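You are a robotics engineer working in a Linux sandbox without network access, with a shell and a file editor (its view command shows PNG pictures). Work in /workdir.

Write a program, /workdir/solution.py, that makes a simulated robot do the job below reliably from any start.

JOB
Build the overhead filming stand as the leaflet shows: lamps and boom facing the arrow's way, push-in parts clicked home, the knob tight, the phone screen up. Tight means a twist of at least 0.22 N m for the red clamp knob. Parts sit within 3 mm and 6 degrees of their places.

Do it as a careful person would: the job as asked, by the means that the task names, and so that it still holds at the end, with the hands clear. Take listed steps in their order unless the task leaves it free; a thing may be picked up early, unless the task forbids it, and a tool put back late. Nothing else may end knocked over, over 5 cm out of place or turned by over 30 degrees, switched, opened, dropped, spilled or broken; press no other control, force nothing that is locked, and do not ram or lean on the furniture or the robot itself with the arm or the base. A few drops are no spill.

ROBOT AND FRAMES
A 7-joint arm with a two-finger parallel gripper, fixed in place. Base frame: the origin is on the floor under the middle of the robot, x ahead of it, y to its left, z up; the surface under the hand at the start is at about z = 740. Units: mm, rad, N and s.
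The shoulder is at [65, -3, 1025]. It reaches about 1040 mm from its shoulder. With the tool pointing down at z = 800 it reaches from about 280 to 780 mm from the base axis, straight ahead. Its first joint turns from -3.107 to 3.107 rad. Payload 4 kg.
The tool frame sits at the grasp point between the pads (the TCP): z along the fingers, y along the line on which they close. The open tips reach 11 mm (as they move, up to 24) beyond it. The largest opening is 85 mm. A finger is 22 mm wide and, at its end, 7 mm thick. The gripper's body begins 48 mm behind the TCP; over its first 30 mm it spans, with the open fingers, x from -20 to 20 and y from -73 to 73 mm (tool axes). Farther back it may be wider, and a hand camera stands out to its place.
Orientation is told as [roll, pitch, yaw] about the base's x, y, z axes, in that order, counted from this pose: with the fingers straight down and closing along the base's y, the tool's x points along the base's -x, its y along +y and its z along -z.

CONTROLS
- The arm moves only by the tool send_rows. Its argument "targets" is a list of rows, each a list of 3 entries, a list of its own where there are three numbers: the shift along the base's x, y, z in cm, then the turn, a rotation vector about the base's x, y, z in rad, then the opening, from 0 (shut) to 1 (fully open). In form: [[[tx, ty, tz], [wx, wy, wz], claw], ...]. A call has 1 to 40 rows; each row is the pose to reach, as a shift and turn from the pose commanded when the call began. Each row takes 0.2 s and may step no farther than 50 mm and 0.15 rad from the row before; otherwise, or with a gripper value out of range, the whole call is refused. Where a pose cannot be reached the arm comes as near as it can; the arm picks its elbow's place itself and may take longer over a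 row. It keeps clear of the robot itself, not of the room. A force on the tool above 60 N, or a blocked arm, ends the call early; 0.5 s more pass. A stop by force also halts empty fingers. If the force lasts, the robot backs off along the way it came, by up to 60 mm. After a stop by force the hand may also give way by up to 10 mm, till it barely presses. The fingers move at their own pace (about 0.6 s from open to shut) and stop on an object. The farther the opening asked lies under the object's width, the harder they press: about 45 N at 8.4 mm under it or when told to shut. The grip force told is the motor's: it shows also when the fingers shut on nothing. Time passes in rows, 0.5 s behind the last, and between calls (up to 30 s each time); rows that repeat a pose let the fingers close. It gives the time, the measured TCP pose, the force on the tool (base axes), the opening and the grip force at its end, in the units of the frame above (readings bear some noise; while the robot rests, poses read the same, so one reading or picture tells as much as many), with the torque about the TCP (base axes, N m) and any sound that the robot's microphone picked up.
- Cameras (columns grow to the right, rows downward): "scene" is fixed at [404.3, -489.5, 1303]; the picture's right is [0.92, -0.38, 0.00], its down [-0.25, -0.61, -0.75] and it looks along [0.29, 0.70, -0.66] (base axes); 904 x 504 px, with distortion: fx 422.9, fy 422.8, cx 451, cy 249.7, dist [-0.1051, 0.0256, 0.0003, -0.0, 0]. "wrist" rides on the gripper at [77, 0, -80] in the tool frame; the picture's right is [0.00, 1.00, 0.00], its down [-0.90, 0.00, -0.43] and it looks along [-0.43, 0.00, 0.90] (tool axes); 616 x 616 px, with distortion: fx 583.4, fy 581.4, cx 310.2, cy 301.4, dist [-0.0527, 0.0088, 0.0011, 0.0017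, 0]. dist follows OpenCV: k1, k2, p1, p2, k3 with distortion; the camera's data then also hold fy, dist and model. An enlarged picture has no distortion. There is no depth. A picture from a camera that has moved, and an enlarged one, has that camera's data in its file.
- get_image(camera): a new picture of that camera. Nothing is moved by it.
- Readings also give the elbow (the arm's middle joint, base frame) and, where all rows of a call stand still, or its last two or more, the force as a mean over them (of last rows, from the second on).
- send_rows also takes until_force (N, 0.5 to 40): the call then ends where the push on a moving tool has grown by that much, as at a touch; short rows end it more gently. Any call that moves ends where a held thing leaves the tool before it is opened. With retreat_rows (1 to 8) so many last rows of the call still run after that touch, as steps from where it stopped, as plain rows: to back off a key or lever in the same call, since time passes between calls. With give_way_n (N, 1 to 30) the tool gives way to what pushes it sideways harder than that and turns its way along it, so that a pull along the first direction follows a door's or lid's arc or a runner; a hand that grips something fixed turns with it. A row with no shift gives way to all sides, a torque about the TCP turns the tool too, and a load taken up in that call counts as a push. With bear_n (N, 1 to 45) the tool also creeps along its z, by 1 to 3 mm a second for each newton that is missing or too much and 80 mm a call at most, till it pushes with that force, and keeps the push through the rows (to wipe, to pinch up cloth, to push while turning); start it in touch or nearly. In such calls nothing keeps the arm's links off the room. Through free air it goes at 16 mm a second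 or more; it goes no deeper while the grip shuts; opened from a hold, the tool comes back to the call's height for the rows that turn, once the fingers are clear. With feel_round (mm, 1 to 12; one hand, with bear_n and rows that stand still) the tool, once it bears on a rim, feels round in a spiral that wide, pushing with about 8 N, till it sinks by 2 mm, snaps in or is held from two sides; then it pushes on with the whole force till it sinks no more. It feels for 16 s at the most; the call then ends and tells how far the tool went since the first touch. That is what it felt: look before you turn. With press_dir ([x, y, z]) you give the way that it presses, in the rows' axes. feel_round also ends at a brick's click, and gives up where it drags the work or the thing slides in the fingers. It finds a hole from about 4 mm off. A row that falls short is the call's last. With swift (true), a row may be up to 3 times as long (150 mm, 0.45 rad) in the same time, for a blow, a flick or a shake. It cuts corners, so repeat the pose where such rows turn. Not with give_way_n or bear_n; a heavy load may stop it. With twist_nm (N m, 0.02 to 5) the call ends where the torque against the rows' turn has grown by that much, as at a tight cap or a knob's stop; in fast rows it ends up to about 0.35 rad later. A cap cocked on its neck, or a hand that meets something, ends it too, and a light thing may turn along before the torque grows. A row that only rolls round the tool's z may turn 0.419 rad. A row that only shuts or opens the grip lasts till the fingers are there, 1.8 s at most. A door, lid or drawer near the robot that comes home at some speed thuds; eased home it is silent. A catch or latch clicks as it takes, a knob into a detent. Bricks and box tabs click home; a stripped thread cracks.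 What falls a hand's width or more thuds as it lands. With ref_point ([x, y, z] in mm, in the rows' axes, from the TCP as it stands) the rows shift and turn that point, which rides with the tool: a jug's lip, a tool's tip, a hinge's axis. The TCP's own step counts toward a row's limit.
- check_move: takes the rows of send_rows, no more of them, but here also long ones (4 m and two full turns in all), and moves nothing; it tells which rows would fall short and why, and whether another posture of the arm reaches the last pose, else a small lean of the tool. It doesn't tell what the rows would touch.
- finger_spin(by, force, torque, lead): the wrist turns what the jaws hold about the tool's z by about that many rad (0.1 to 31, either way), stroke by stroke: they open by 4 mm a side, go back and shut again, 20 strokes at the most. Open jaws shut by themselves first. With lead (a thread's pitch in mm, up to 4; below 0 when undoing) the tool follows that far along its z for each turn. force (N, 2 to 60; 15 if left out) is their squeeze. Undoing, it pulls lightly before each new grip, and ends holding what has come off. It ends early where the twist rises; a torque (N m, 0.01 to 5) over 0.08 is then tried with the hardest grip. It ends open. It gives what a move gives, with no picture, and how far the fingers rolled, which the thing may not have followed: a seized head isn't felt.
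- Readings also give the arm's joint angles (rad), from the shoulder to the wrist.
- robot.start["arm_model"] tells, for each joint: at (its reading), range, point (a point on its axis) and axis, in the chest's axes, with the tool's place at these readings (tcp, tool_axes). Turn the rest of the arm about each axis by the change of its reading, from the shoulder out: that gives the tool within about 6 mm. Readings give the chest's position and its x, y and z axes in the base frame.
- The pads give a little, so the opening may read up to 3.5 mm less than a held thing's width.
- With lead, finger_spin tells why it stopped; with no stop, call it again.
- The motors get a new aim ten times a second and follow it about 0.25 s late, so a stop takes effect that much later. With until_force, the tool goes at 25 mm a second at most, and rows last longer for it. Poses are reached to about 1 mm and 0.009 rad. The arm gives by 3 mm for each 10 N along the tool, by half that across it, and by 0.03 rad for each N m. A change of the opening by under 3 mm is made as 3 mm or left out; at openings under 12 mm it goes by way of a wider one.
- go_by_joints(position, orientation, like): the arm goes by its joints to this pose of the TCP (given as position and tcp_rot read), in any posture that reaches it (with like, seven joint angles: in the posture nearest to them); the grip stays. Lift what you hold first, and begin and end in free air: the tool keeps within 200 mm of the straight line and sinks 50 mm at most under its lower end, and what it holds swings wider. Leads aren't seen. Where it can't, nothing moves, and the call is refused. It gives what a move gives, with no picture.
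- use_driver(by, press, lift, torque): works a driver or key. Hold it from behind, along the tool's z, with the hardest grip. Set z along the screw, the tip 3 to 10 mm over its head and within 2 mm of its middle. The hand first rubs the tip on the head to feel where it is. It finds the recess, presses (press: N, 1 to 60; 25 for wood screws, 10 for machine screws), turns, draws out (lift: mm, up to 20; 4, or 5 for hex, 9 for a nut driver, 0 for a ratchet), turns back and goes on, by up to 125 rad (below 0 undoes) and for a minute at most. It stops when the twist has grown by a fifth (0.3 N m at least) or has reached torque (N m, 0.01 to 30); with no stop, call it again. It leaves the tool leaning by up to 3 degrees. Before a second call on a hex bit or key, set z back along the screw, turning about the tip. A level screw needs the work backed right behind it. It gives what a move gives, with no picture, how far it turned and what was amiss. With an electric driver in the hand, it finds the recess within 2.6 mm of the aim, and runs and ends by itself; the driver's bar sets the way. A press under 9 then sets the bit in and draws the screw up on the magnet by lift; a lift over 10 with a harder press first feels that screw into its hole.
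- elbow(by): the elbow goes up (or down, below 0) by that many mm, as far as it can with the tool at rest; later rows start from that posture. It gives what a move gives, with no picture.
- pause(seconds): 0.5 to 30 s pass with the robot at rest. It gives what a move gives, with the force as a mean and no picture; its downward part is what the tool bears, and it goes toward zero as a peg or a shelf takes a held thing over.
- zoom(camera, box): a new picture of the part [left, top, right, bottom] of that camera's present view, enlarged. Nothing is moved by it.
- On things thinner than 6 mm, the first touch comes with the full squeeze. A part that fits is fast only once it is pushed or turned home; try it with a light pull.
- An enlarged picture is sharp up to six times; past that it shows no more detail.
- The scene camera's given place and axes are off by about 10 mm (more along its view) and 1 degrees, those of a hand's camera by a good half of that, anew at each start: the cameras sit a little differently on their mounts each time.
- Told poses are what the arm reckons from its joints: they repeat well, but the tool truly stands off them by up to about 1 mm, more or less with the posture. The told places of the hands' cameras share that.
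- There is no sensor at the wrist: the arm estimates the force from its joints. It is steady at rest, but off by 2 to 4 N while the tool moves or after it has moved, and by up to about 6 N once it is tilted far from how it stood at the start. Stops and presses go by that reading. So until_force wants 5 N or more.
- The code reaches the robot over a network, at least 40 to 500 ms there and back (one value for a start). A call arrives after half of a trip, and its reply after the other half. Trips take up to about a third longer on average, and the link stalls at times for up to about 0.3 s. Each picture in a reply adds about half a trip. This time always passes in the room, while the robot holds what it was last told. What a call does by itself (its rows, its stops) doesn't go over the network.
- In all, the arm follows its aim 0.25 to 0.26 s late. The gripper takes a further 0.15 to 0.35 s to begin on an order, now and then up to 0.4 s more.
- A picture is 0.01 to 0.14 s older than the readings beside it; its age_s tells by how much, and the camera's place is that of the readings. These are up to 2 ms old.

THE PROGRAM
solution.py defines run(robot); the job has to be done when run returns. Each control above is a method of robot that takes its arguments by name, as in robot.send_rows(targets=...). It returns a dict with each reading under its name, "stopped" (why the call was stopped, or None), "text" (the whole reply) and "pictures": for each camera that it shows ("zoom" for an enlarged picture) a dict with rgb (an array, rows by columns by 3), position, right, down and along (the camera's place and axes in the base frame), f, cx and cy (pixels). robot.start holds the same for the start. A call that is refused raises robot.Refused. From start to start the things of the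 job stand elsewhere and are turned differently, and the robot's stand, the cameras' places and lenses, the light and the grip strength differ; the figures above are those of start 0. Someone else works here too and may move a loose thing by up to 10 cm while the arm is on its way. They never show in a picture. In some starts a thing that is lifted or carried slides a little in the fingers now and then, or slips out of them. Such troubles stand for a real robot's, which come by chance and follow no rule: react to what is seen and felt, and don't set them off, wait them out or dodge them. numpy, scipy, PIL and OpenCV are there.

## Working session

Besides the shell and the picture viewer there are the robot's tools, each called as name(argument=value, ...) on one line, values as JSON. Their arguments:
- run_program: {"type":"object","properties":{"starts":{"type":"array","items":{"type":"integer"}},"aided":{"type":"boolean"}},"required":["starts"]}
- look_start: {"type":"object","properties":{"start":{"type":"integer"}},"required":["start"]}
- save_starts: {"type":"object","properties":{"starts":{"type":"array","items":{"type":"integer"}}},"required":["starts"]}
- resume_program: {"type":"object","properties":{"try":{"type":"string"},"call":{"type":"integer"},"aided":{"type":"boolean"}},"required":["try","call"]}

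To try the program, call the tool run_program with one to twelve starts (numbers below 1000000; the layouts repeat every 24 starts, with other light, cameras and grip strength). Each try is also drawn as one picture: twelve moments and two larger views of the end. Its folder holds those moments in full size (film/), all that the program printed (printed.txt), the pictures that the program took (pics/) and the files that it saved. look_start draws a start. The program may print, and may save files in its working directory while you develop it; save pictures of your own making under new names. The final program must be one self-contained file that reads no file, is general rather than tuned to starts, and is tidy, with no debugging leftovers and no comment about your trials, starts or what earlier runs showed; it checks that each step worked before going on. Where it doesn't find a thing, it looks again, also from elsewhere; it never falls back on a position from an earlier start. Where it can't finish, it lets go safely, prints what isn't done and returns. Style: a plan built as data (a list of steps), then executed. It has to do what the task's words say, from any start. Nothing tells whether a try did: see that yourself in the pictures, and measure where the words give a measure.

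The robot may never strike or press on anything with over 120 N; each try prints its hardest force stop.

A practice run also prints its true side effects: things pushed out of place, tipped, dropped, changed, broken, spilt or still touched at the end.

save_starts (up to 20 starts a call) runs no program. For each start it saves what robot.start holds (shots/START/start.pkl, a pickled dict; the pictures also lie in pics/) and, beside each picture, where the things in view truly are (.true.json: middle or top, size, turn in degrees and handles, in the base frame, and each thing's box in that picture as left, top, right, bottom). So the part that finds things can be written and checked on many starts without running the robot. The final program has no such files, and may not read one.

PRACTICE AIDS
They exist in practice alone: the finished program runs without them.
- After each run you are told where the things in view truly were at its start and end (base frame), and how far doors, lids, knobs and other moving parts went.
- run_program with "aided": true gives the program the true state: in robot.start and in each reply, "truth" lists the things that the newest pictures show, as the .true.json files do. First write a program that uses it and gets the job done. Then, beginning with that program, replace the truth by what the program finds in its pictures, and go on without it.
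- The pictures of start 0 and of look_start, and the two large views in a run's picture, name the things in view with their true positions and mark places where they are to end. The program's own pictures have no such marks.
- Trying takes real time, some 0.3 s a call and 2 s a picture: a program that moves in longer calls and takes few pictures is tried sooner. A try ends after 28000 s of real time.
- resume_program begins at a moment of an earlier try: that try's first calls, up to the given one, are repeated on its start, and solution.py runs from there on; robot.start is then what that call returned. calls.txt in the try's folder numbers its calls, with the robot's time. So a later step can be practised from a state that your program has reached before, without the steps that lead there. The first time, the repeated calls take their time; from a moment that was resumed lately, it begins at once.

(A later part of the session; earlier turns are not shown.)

run_program(starts=[145,146,147,148,149,150,151,152,153,154,155,156])

```text
start 145: the program ran to its end; ended at 978 s after 469 calls; force stops 0; side effects: none; picture: runs/043_start145/film.png
truly, at the start (base frame, mm): steel counterweight middle [555.0, 252.0, 756.0], turned 88.0 degrees; steel counterweight middle [404.0, 157.0, 747.0], turned -172.0 degrees; wooden boom middle [758.0, -62.0, 776.0], turned 96.0 degrees; red phone middle [605.0, -285.0, 762.0], turned -90.0 degrees; small fill lamp middle [769.0, 324.0, 795.0], turned -92.0 degrees; small fill lamp middle [767.0, 244.0, 795.0], turned -170.0 degrees; small microphone middle [754.0, 111.0, 791.0], turned -70.0 degrees; square column middle [655.0, -69.0, 833.0], turned 14.0 degrees; red clamp knob middle [635.0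, 245.0, 756.0], turned -90.0 degrees; yellow phone cradle middle [557.0, -153.0, 761.0], turned -32.0 degrees; filming stand parts board middle [645.0, 5.0, 756.0], turned -90.0 degrees; blue iron foot middle [625.0, 43.0, 769.0], turned -90.0 degrees
truly, at the end (base frame, mm): steel counterweight middle [626.0, 101.0, 929.0], turned 92.0 degrees; steel counterweight middle [626.0, 101.0, 943.0], turned -175.0 degrees; wooden boom middle [625.0, 11.0, 929.0], turned -91.0 degrees; red phone middle [624.0, -68.0, 931.0], turned -91.0 degrees; small fill lamp middle [580.0, 0.0, 808.0], turned -90.0 degrees; small fill lamp middle [670.0, -1.0, 808.0], turned -91.0 degrees; small microphone middle [583.0, 84.0, 804.0], turned -77.0 degrees; square column middle [625.0, 35.0, 845.0], turned 0.0 degrees; red clamp knob middle [625.0, 35.0, 929.0], turned -4.0 degrees; yellow phone cradle middle [624.0, -69.0, 922.0], turned -91.0 degrees; blue iron foot middle [625.0, 43.0, 769.0], turned -90.0 degrees
the stand is built

start 146: the program ran to its end; ended at 1101 s after 551 calls; force stops 0; side effects: none; picture: runs/043_start146/film.png
truly, at the start (base frame, mm): steel counterweight middle [533.0, 151.0, 756.0], turned -136.0 degrees; steel counterweight middle [537.0, -75.0, 756.0], turned 53.0 degrees; wooden boom middle [691.0, -131.0, 776.0], turned -77.0 degrees; red phone middle [555.0, -285.0, 762.0], turned -90.0 degrees; small fill lamp middle [719.0, 373.0, 786.0], turned 158.0 degrees; small fill lamp middle [710.0, 286.0, 795.0], turned 17.0 degrees; small microphone middle [582.0, 229.0, 791.0], turned 141.0 degrees; square column middle [779.0, 55.0, 815.0], turned -125.0 degrees; red clamp knob middle [472.0, 246.0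, 756.0], turned 29.0 degrees; yellow phone cradle middle [511.0, -152.0, 761.0], turned -90.0 degrees
truly, at the end (base frame, mm): steel counterweight middle [576.0, 102.0, 929.0], turned -123.0 degrees; steel counterweight middle [576.0, 101.0, 943.0], turned 31.0 degrees; wooden boom middle [576.0, 11.0, 929.0], turned -90.0 degrees; red phone middle [575.0, -69.0, 931.0], turned -90.0 degrees; small fill lamp middle [621.0, -1.0, 808.0], turned -90.0 degrees; small fill lamp middle [531.0, -1.0, 808.0], turned -90.0 degrees; small microphone middle [533.0, 83.0, 804.0], turned 134.0 degrees; square column middle [576.0, 35.0, 845.0], turned 180.0 degrees; red clamp knob middle [576.0, 35.0, 929.0], turned 109.0 degrees; yellow phone cradle middle [575.0, -69.0, 922.0], turned 90.0 degrees; blue iron foot middle [576.0, 43.0, 769.0], turned -90.0 degrees
trouble: the fingers closed to 0.0 mm on the weight
the stand is built

start 147: the program ran to its end; ended at 1088 s after 492 calls; force stops 0; side effects: none; picture: runs/043_start147/film.png
truly, at the start (base frame, mm): steel counterweight middle [587.0, -70.0, 756.0], turned -48.0 degrees; steel counterweight middle [509.0, 138.0, 754.0], turned 95.0 degrees; wooden boom middle [740.0, -204.0, 776.0], turned -90.0 degrees; red phone middle [605.0, -285.0, 762.0], turned -90.0 degrees; small fill lamp middle [711.0, 262.0, 795.0], turned -148.0 degrees; small fill lamp middle [759.0, 369.0, 786.0], turned 162.0 degrees; small microphone middle [680.0, 193.0, 791.0], turned -159.0 degrees; square column middle [740.0, 89.0, 833.0], turned 69.0 degrees; red clamp knob middle [379.0, 142.0, 747.0], turned -77.0 degrees; yellow phone cradle middle [605.0, -180.0, 762.0], turned -90.0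 degrees; blue iron foot middle [625.0, 43.0, 769.0], turned -90.0 degrees; filming stand parts board middle [645.0, 5.0, 756.0], turned -90.0 degrees
truly, at the end (base frame, mm): steel counterweight middle [625.0, 101.0, 929.0], turned -28.0 degrees; steel counterweight middle [625.0, 101.0, 943.0], turned 97.0 degrees; wooden boom middle [625.0, 11.0, 929.0], turned -90.0 degrees; red phone middle [625.0, -68.0, 931.0], turned -90.0 degrees; small fill lamp middle [671.0, -1.0, 808.0], turned -91.0 degrees; small fill lamp middle [581.0, -1.0, 808.0], turned -90.0 degrees; small microphone middle [583.0, 83.0, 804.0], turned -159.0 degrees; square column middle [626.0, 35.0, 845.0], turned 90.0 degrees; red clamp knob middle [626.0, 35.0, 929.0], turned -5.0 degrees; yellow phone cradle middle [625.0, -69.0, 922.0], turned -90.0 degrees; blue iron foot middle [626.0, 43.0, 769.0], turned -90.0 degrees
trouble: the weight slipped
the stand is built

start 148: the program ran to its end; ended at 940 s after 461 calls; force stops 0; side effects: none; picture: runs/043_start148/film.png
truly, at the start (base frame, mm): steel counterweight middle [552.0, 116.0, 756.0], turned -58.0 degrees; steel counterweight middle [474.0, 98.0, 756.0], turned 21.0 degrees; wooden boom middle [637.0, -145.0, 776.0], turned -169.0 degrees; red phone middle [555.0, -335.0, 762.0], turned -90.0 degrees; small fill lamp middle [701.0, 201.0, 795.0], turned 30.0 degrees; small fill lamp middle [732.0, 283.0, 786.0], turned 154.0 degrees; small microphone middle [701.0, -71.0, 791.0], turned 42.0 degrees; square column middle [701.0, 25.0, 833.0], turned -122.0 degrees; red clamp knob middle [472.0, 187.0, 756.0], turned -116.0 degrees; yellow phone cradle middle [442.0, -169.0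, 752.0], turned 17.0 degrees; blue iron foot middle [575.0, -7.0, 769.0], turned -90.0 degrees; filming stand parts board middle [595.0, -45.0, 756.0], turned -90.0 degrees
truly, at the end (base frame, mm): steel counterweight middle [576.0, 51.0, 943.0], turned -43.0 degrees; steel counterweight middle [576.0, 51.0, 929.0], turned 35.0 degrees; wooden boom middle [575.0, -38.0, 929.0], turned -91.0 degrees; red phone middle [575.0, -119.0, 931.0], turned -91.0 degrees; small fill lamp middle [530.0, -50.0, 808.0], turned -91.0 degrees; small fill lamp middle [620.0, -51.0, 808.0], turned -90.0 degrees; small microphone middle [533.0, 34.0, 804.0], turned 45.0 degrees; square column middle [576.0, -14.0, 845.0], turned -90.0 degrees; red clamp knob middle [576.0, -14.0, 929.0], turned -39.0 degrees; yellow phone cradle middle [575.0, -118.0, 922.0], turned 89.0 degrees; blue iron foot middle [576.0, -6.0, 769.0], turned -90.0 degrees
the stand is built

start 149: the program ran to its end; ended at 830 s after 435 calls; force stops 0; side effects: none; picture: runs/043_start149/film.png
truly, at the start (base frame, mm): steel counterweight middle [535.0, 186.0, 756.0], turned 33.0 degrees; steel counterweight middle [387.0, 209.0, 747.0], turned 87.0 degrees; wooden boom middle [749.0, -9.0, 776.0], turned -78.0 degrees; red phone middle [605.0, -285.0, 762.0], turned -90.0 degrees; small fill lamp middle [687.0, 242.0, 795.0], turned -55.0 degrees; small fill lamp middle [781.0, 272.0, 786.0], turned 91.0 degrees; small microphone middle [759.0, -149.0, 791.0], turned 171.0 degrees; square column middle [661.0, -58.0, 833.0], turned -84.0 degrees; red clamp knob middle [400.0, 128.0, 747.0], turned 157.0 degrees; yellow phone cradle middle [584.0, -151.0, 761.0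], turned -169.0 degrees; blue iron foot middle [625.0, 43.0, 769.0], turned -90.0 degrees; filming stand parts board middle [645.0, 5.0, 756.0], turned -90.0 degrees
truly, at the end (base frame, mm): steel counterweight middle [625.0, 101.0, 943.0], turned 32.0 degrees; steel counterweight middle [625.0, 101.0, 929.0], turned 96.0 degrees; wooden boom middle [625.0, 11.0, 929.0], turned -90.0 degrees; red phone middle [625.0, -68.0, 931.0], turned -90.0 degrees; small fill lamp middle [670.0, 0.0, 808.0], turned -90.0 degrees; small fill lamp middle [580.0, -1.0, 808.0], turned -90.0 degrees; small microphone middle [582.0, 83.0, 804.0], turned 161.0 degrees; square column middle [625.0, 35.0, 845.0], turned -90.0 degrees; red clamp knob middle [625.0, 35.0, 929.0], turned -128.0 degrees; yellow phone cradle middle [625.0, -69.0, 922.0], turned -90.0 degrees; blue iron foot middle [625.0, 43.0, 769.0], turned -90.0 degrees
the stand is built

start 150: the program ran to its end; ended at 1003 s after 508 calls; force stops 0; side effects: none; picture: runs/043_start150/film.png
truly, at the start (base frame, mm): steel counterweight middle [224.0, -407.0, 753.0], turned -38.0 degrees; steel counterweight middle [323.0, -453.0, 756.0], turned 157.0 degrees; wooden boom middle [31.0, -646.0, 776.0], turned -178.0 degrees; red phone middle [-235.0, -505.0, 762.0], turned -180.0 degrees; small fill lamp middle [413.0, -639.0, 786.0], turned 0.0 degrees; small fill lamp middle [357.0, -653.0, 795.0], turned -97.0 degrees; small microphone middle [263.0, -668.0, 791.0], turned -39.0 degrees; square column middle [196.0, -547.0, 833.0], turned -12.0 degrees; red clamp knob middle [304.0, -546.0, 756.0], turned 35.0 degrees; yellow phone cradle middle [-117.0, -409.0,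 760.0], turned 35.0 degrees; blue iron foot middle [93.0, -525.0, 769.0], turned -180.0 degrees; filming stand parts board middle [55.0, -545.0, 756.0], turned -180.0 degrees; filming stand leaflet middle [41.0, -826.0, 873.0], turned 178.0 degrees
truly, at the end (base frame, mm): steel counterweight middle [151.0, -526.0, 943.0], turned -33.0 degrees; steel counterweight middle [151.0, -526.0, 929.0], turned 160.0 degrees; wooden boom middle [61.0, -526.0, 929.0], turned 180.0 degrees; red phone middle [-18.0, -526.0, 931.0], turned 180.0 degrees; small fill lamp middle [49.0, -481.0, 808.0], turned 179.0 degrees; small fill lamp middle [49.0, -571.0, 808.0], turned -180.0 degrees; small microphone middle [133.0, -483.0, 804.0], turned -42.0 degrees; square column middle [85.0, -526.0, 845.0], turned 0.0 degrees; red clamp knob middle [85.0, -526.0, 929.0], turned 112.0 degrees; yellow phone cradle middle [-19.0, -526.0, 922.0], turned 0.0 degrees; blue iron foot middle [93.0, -526.0, 769.0], turned 180.0 degrees
trouble: the lamp slipped
the stand is built

start 151: the program ran to its end; ended at 815 s after 421 calls; force stops 0; side effects: none; picture: runs/043_start151/film.png
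truly, at the start (base frame, mm): steel counterweight middle [518.0, 270.0, 756.0], turned 102.0 degrees; steel counterweight middle [445.0, 151.0, 747.0], turned 24.0 degrees; wooden boom middle [690.0, -204.0, 776.0], turned -90.0 degrees; red phone middle [555.0, -285.0, 762.0], turned -90.0 degrees; small fill lamp middle [670.0, 344.0, 795.0], turned -11.0 degrees; small fill lamp middle [719.0, 295.0, 795.0], turned 169.0 degrees; small microphone middle [706.0, 54.0, 791.0], turned -65.0 degrees; square column middle [629.0, 174.0, 833.0], turned -10.0 degrees; red clamp knob middle [394.0, 266.0, 747.0], turned 80.0 degrees; yellow phone cradle middle [447.0, -156.0, 752.0], turned 48.0 degrees; blue iron foot middle [575.0, 43.0, 769.0], turned -90.0 degrees; filming stand parts board middle [595.0, 5.0, 756.0], turned -90.0 degrees
truly, at the end (base frame, mm): steel counterweight middle [575.0, 101.0, 943.0], turned 100.0 degrees; steel counterweight middle [575.0, 101.0, 929.0], turned 29.0 degrees; wooden boom middle [575.0, 11.0, 929.0], turned -90.0 degrees; red phone middle [574.0, -68.0, 931.0], turned -91.0 degrees; small fill lamp middle [620.0, -1.0, 808.0], turned -91.0 degrees; small fill lamp middle [530.0, 0.0, 808.0], turned -90.0 degrees; small microphone middle [533.0, 84.0, 804.0], turned -64.0 degrees; square column middle [575.0, 35.0, 845.0], turned 0.0 degrees; red clamp knob middle [575.0, 35.0, 929.0], turned 177.0 degrees; yellow phone cradle middle [574.0, -69.0, 922.0], turned 90.0 degrees; blue iron foot middle [575.0, 43.0, 769.0], turned -90.0 degrees
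the stand is built

start 152: the program ran to its end; ended at 1059 s after 502 calls; force stops 0; side effects: none; picture: runs/043_start152/film.png
truly, at the start (base frame, mm): steel counterweight middle [520.0, 58.0, 756.0], turned -76.0 degrees; steel counterweight middle [514.0, 173.0, 756.0], turned 23.0 degrees; wooden boom middle [690.0, -304.0, 776.0], turned -90.0 degrees; red phone middle [555.0, -385.0, 762.0], turned -90.0 degrees; small fill lamp middle [696.0, 267.0, 786.0], turned 160.0 degrees; small fill lamp middle [715.0, 172.0, 795.0], turned -38.0 degrees; small microphone middle [722.0, 48.0, 791.0], turned 5.0 degrees; square column middle [691.0, 114.0, 833.0], turned 12.0 degrees; red clamp knob middle [599.0, 175.0, 756.0], turned 93.0 degrees; yellow phone cradle middle [448.0, -215.0, 752.0], turned 36.0 degrees; blue iron foot middle [575.0, -57.0, 769.0], turned -90.0 degrees; filming stand parts board middle [595.0, -95.0, 756.0], turned -90.0 degrees
truly, at the end (base frame, mm): steel counterweight middle [575.0, 1.0, 943.0], turned -72.0 degrees; steel counterweight middle [575.0, 1.0, 929.0], turned 27.0 degrees; wooden boom middle [574.0, -88.0, 929.0], turned -91.0 degrees; red phone middle [574.0, -169.0, 931.0], turned -91.0 degrees; small fill lamp middle [619.0, -101.0, 808.0], turned -90.0 degrees; small fill lamp middle [529.0, -100.0, 808.0], turned -90.0 degrees; small microphone middle [531.0, -16.0, 804.0], turned 12.0 degrees; square column middle [574.0, -65.0, 845.0], turned 0.0 degrees; red clamp knob middle [574.0, -65.0, 929.0], turned 173.0 degrees; yellow phone cradle middle [573.0, -168.0, 922.0], turned 89.0 degrees; blue iron foot middle [574.0, -56.0, 769.0], turned -90.0 degrees
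trouble: the weight slipped
the stand is built

start 153: the program ran to its end; ended at 1018 s after 487 calls; force stops 0; side effects: none; picture: runs/043_start153/film.png
truly, at the start (base frame, mm): steel counterweight middle [517.0, 260.0, 756.0], turned 130.0 degrees; steel counterweight middle [431.0, 209.0, 747.0], turned -14.0 degrees; wooden boom middle [690.0, -204.0, 776.0], turned -90.0 degrees; red phone middle [555.0, -285.0, 762.0], turned -90.0 degrees; small fill lamp middle [610.0, 297.0, 759.0], turned 149.0 degrees; small fill lamp middle [597.0, 544.0, 750.0], turned 106.0 degrees; small microphone middle [721.0, 189.0, 791.0], turned 99.0 degrees; square column middle [691.0, 29.0, 833.0], turned 66.0 degrees; red clamp knob middle [458.0, 128.0, 754.0], turned 73.0 degrees; yellow phone cradle middle [446.0, -167.0, 752.0], turned 25.0 degrees; blue iron foot middle [575.0, 43.0, 769.0], turned -90.0 degrees; filming stand parts board middle [595.0, 5.0, 756.0], turned -90.0 degrees
truly, at the end (base frame, mm): steel counterweight middle [575.0, 101.0, 929.0], turned 128.0 degrees; steel counterweight middle [575.0, 101.0, 943.0], turned -23.0 degrees; wooden boom middle [574.0, 11.0, 929.0], turned -90.0 degrees; red phone middle [574.0, -69.0, 931.0], turned -90.0 degrees; small fill lamp middle [530.0, -1.0, 808.0], turned -90.0 degrees; small fill lamp middle [620.0, -1.0, 808.0], turned -90.0 degrees; small microphone middle [532.0, 83.0, 804.0], turned 95.0 degrees; square column middle [575.0, 35.0, 845.0], turned 90.0 degrees; red clamp knob middle [575.0, 35.0, 929.0], turned 140.0 degrees; yellow phone cradle middle [574.0, -69.0, 922.0], turned 90.0 degrees; blue iron foot middle [575.0, 43.0, 769.0], turned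 -90.0 degrees
the stand is built

start 154: the program ran to its end; ended at 1133 s after 512 calls; force stops 0; side effects: none; picture: runs/043_start154/film.png
truly, at the start (base frame, mm): steel counterweight middle [447.0, 107.0, 751.0], turned 87.0 degrees; steel counterweight middle [398.0, 208.0, 747.0], turned -123.0 degrees; wooden boom middle [696.0, -142.0, 776.0], turned 97.0 degrees; red phone middle [555.0, -385.0, 762.0], turned -90.0 degrees; small fill lamp middle [684.0, 164.0, 795.0], turned -93.0 degrees; small fill lamp middle [738.0, 185.0, 786.0], turned 145.0 degrees; small microphone middle [696.0, 45.0, 791.0], turned 96.0 degrees; square column middle [712.0, 104.0, 833.0], turned 85.0 degrees; red clamp knob middle [600.0, 164.0, 756.0], turned -37.0 degrees; yellow phone cradle middle [541.0, -232.0, 761.0], turned 45.0 degrees; blue iron foot middle [575.0, -57.0, 769.0], turned -90.0 degrees; filming stand parts board middle [595.0, -95.0, 756.0], turned -90.0 degrees
truly, at the end (base frame, mm): steel counterweight middle [576.0, 1.0, 943.0], turned 96.0 degrees; steel counterweight middle [576.0, 1.0, 929.0], turned -137.0 degrees; wooden boom middle [575.0, -89.0, 929.0], turned -90.0 degrees; red phone middle [575.0, -168.0, 931.0], turned -90.0 degrees; small fill lamp middle [621.0, -101.0, 808.0], turned -90.0 degrees; small fill lamp middle [531.0, -101.0, 808.0], turned -89.0 degrees; small microphone middle [533.0, -17.0, 804.0], turned 102.0 degrees; square column middle [576.0, -65.0, 845.0], turned 90.0 degrees; red clamp knob middle [576.0, -65.0, 929.0], turned 56.0 degrees; yellow phone cradle middle [575.0, -169.0, 922.0], turned 90.0 degrees; blue iron foot middle [576.0, -57.0, 769.0], turned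 -90.0 degrees
trouble: the boom slipped
the stand is built

start 155: the program ran to its end; ended at 974 s after 549 calls; force stops 0; side effects: none; picture: runs/043_start155/film.png
truly, at the start (base frame, mm): steel counterweight middle [471.0, 178.0, 756.0], turned -107.0 degrees; steel counterweight middle [543.0, 240.0, 756.0], turned -162.0 degrees; wooden boom middle [708.0, -206.0, 776.0], turned -84.0 degrees; red phone middle [555.0, -285.0, 762.0], turned -90.0 degrees; small fill lamp middle [618.0, 243.0, 795.0], turned 122.0 degrees; small fill lamp middle [678.0, 363.0, 786.0], turned -73.0 degrees; small microphone middle [664.0, -53.0, 791.0], turned -76.0 degrees; square column middle [600.0, -59.0, 833.0], turned 111.0 degrees; red clamp knob middle [345.0, 180.0, 747.0], turned -108.0 degrees; yellow phone cradle middle [492.0, -174.0, 761.0], turned 110.0 degrees; filming stand parts board middle [595.0, 5.0, 756.0], turned -90.0 degrees; blue iron foot middle [575.0, 43.0, 769.0], turned -90.0 degrees; filming stand leaflet middle [854.0, -49.0, 873.0], turned -88.0 degrees
truly, at the end (base frame, mm): steel counterweight middle [576.0, 101.0, 929.0], turned -107.0 degrees; steel counterweight middle [576.0, 101.0, 943.0], turned -175.0 degrees; wooden boom middle [575.0, 11.0, 929.0], turned -90.0 degrees; red phone middle [575.0, -69.0, 931.0], turned -90.0 degrees; small fill lamp middle [620.0, -1.0, 808.0], turned -90.0 degrees; small fill lamp middle [530.0, 0.0, 808.0], turned -90.0 degrees; small microphone middle [533.0, 84.0, 804.0], turned -73.0 degrees; square column middle [576.0, 35.0, 845.0], turned 90.0 degrees; red clamp knob middle [576.0, 35.0, 929.0], turned -39.0 degrees; yellow phone cradle middle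 [574.0, -69.0, 922.0], turned 90.0 degrees; blue iron foot middle [576.0, 43.0, 769.0], turned -90.0 degrees
trouble: the fingers closed to 0.0 mm on the weight
the stand is built

start 156: the program ran to its end; ended at 1156 s after 540 calls; force stops 0; side effects: none; picture: runs/043_start156/film.png
truly, at the start (base frame, mm): steel counterweight middle [353.0, 209.0, 747.0], turned 29.0 degrees; steel counterweight middle [521.0, 184.0, 756.0], turned -69.0 degrees; wooden boom middle [690.0, -204.0, 776.0], turned -90.0 degrees; red phone middle [555.0, -285.0, 762.0], turned -90.0 degrees; small fill lamp middle [652.0, 267.0, 795.0], turned 153.0 degrees; small fill lamp middle [919.0, 217.0, 750.0], turned -17.0 degrees; small microphone middle [697.0, 91.0, 759.0], turned -104.0 degrees; square column middle [583.0, 140.0, 833.0], turned 174.0 degrees; red clamp knob middle [585.0, 245.0, 756.0], turned -90.0 degrees; yellow phone cradle middle [517.0, -131.0, 761.0], turned -40.0 degrees; blue iron foot middle [575.0, 43.0, 769.0], turned -90.0 degrees; filming stand parts board middle [595.0, 5.0, 756.0], turned -90.0 degrees
truly, at the end (base frame, mm): steel counterweight middle [576.0, 101.0, 943.0], turned 6.0 degrees; steel counterweight middle [576.0, 101.0, 929.0], turned -76.0 degrees; wooden boom middle [575.0, 12.0, 929.0], turned -90.0 degrees; red phone middle [575.0, -68.0, 931.0], turned -90.0 degrees; small fill lamp middle [621.0, 0.0, 808.0], turned -90.0 degrees; small fill lamp middle [531.0, 0.0, 808.0], turned -90.0 degrees; small microphone middle [533.0, 84.0, 804.0], turned -154.0 degrees; square column middle [576.0, 36.0, 845.0], turned -180.0 degrees; red clamp knob middle [576.0, 36.0, 929.0], turned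 -10.0 degrees; yellow phone cradle middle [575.0, -68.0, 922.0], turned 90.0 degrees; blue iron foot middle [576.0, 44.0, 769.0], turned -90.0 degrees
trouble: the fingers closed to 0.0 mm on the weight
the stand is built
```

```bash
cd /workdir; python3 - <<'EOF'
from PIL import Image
fs=[f'runs/043_start{n}/film.png' for n in range(145,157)]
W=Image.new('RGB',(1600,1200))
for k,f in enumerate(fs): W.paste(Image.open(f).crop((760,600,1160,1000)),(400*(k%4),400*(k//4)))
W.save('dev/m1.png')
EOF
cmp solution.py runs/043_start156/solution.py && cmp solution.py old/final_042.py && echo same; grep -cE "open\(|pickle|note\(|truth" solution.py; cat runs/04[23]_start*/printed.txt | sort | uniq -c; grep -l slipped runs/04[23]_start*/printed.txt | wc -l; grep -l trouble runs/04[23]_start*/printed.txt | wc -l
```

```text
same
0
     24 the stand is built
      1 trouble: the boom slipped
      1 trouble: the column slipped
      1 trouble: the cradle slipped
      1 trouble: the fingers closed to 0.0 mm on the cradle
      5 trouble: the fingers closed to 0.0 mm on the weight
      1 trouble: the knob is not where it was
      1 trouble: the lamp slipped
      7 trouble: the weight slipped
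8
13
```

View /workdir/dev/m1.png

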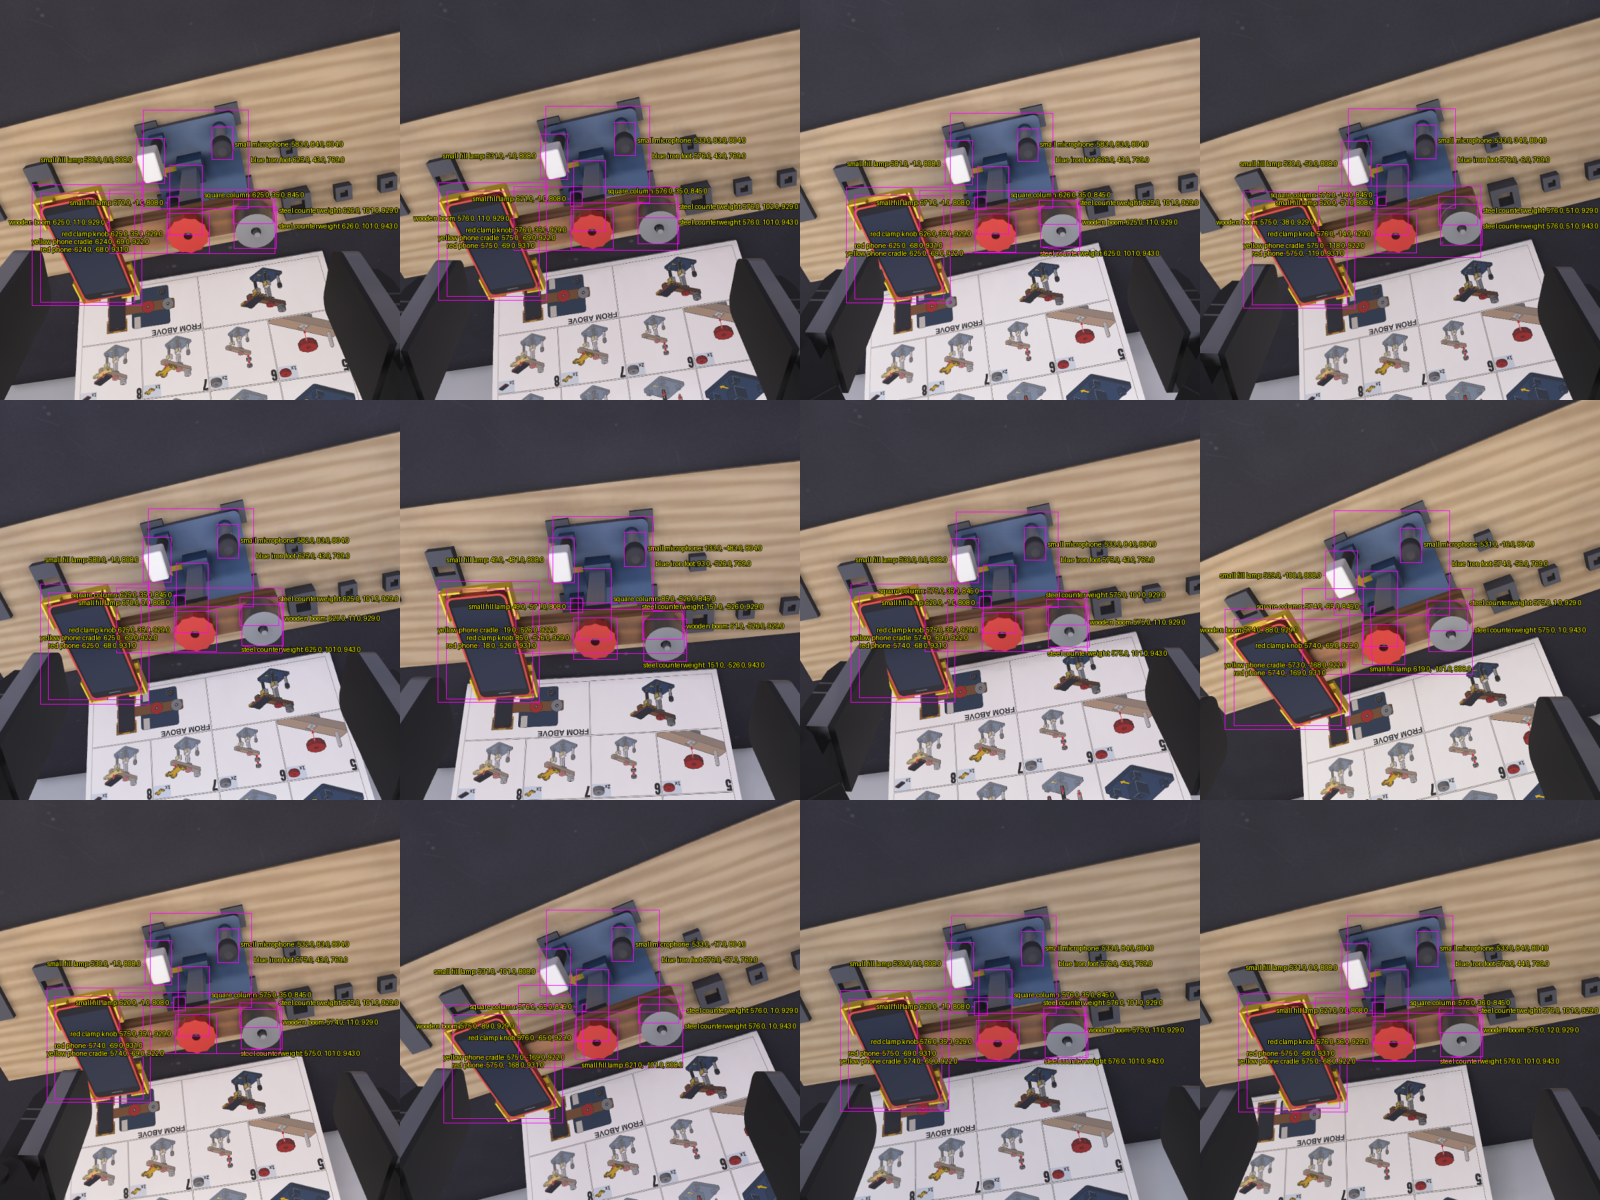

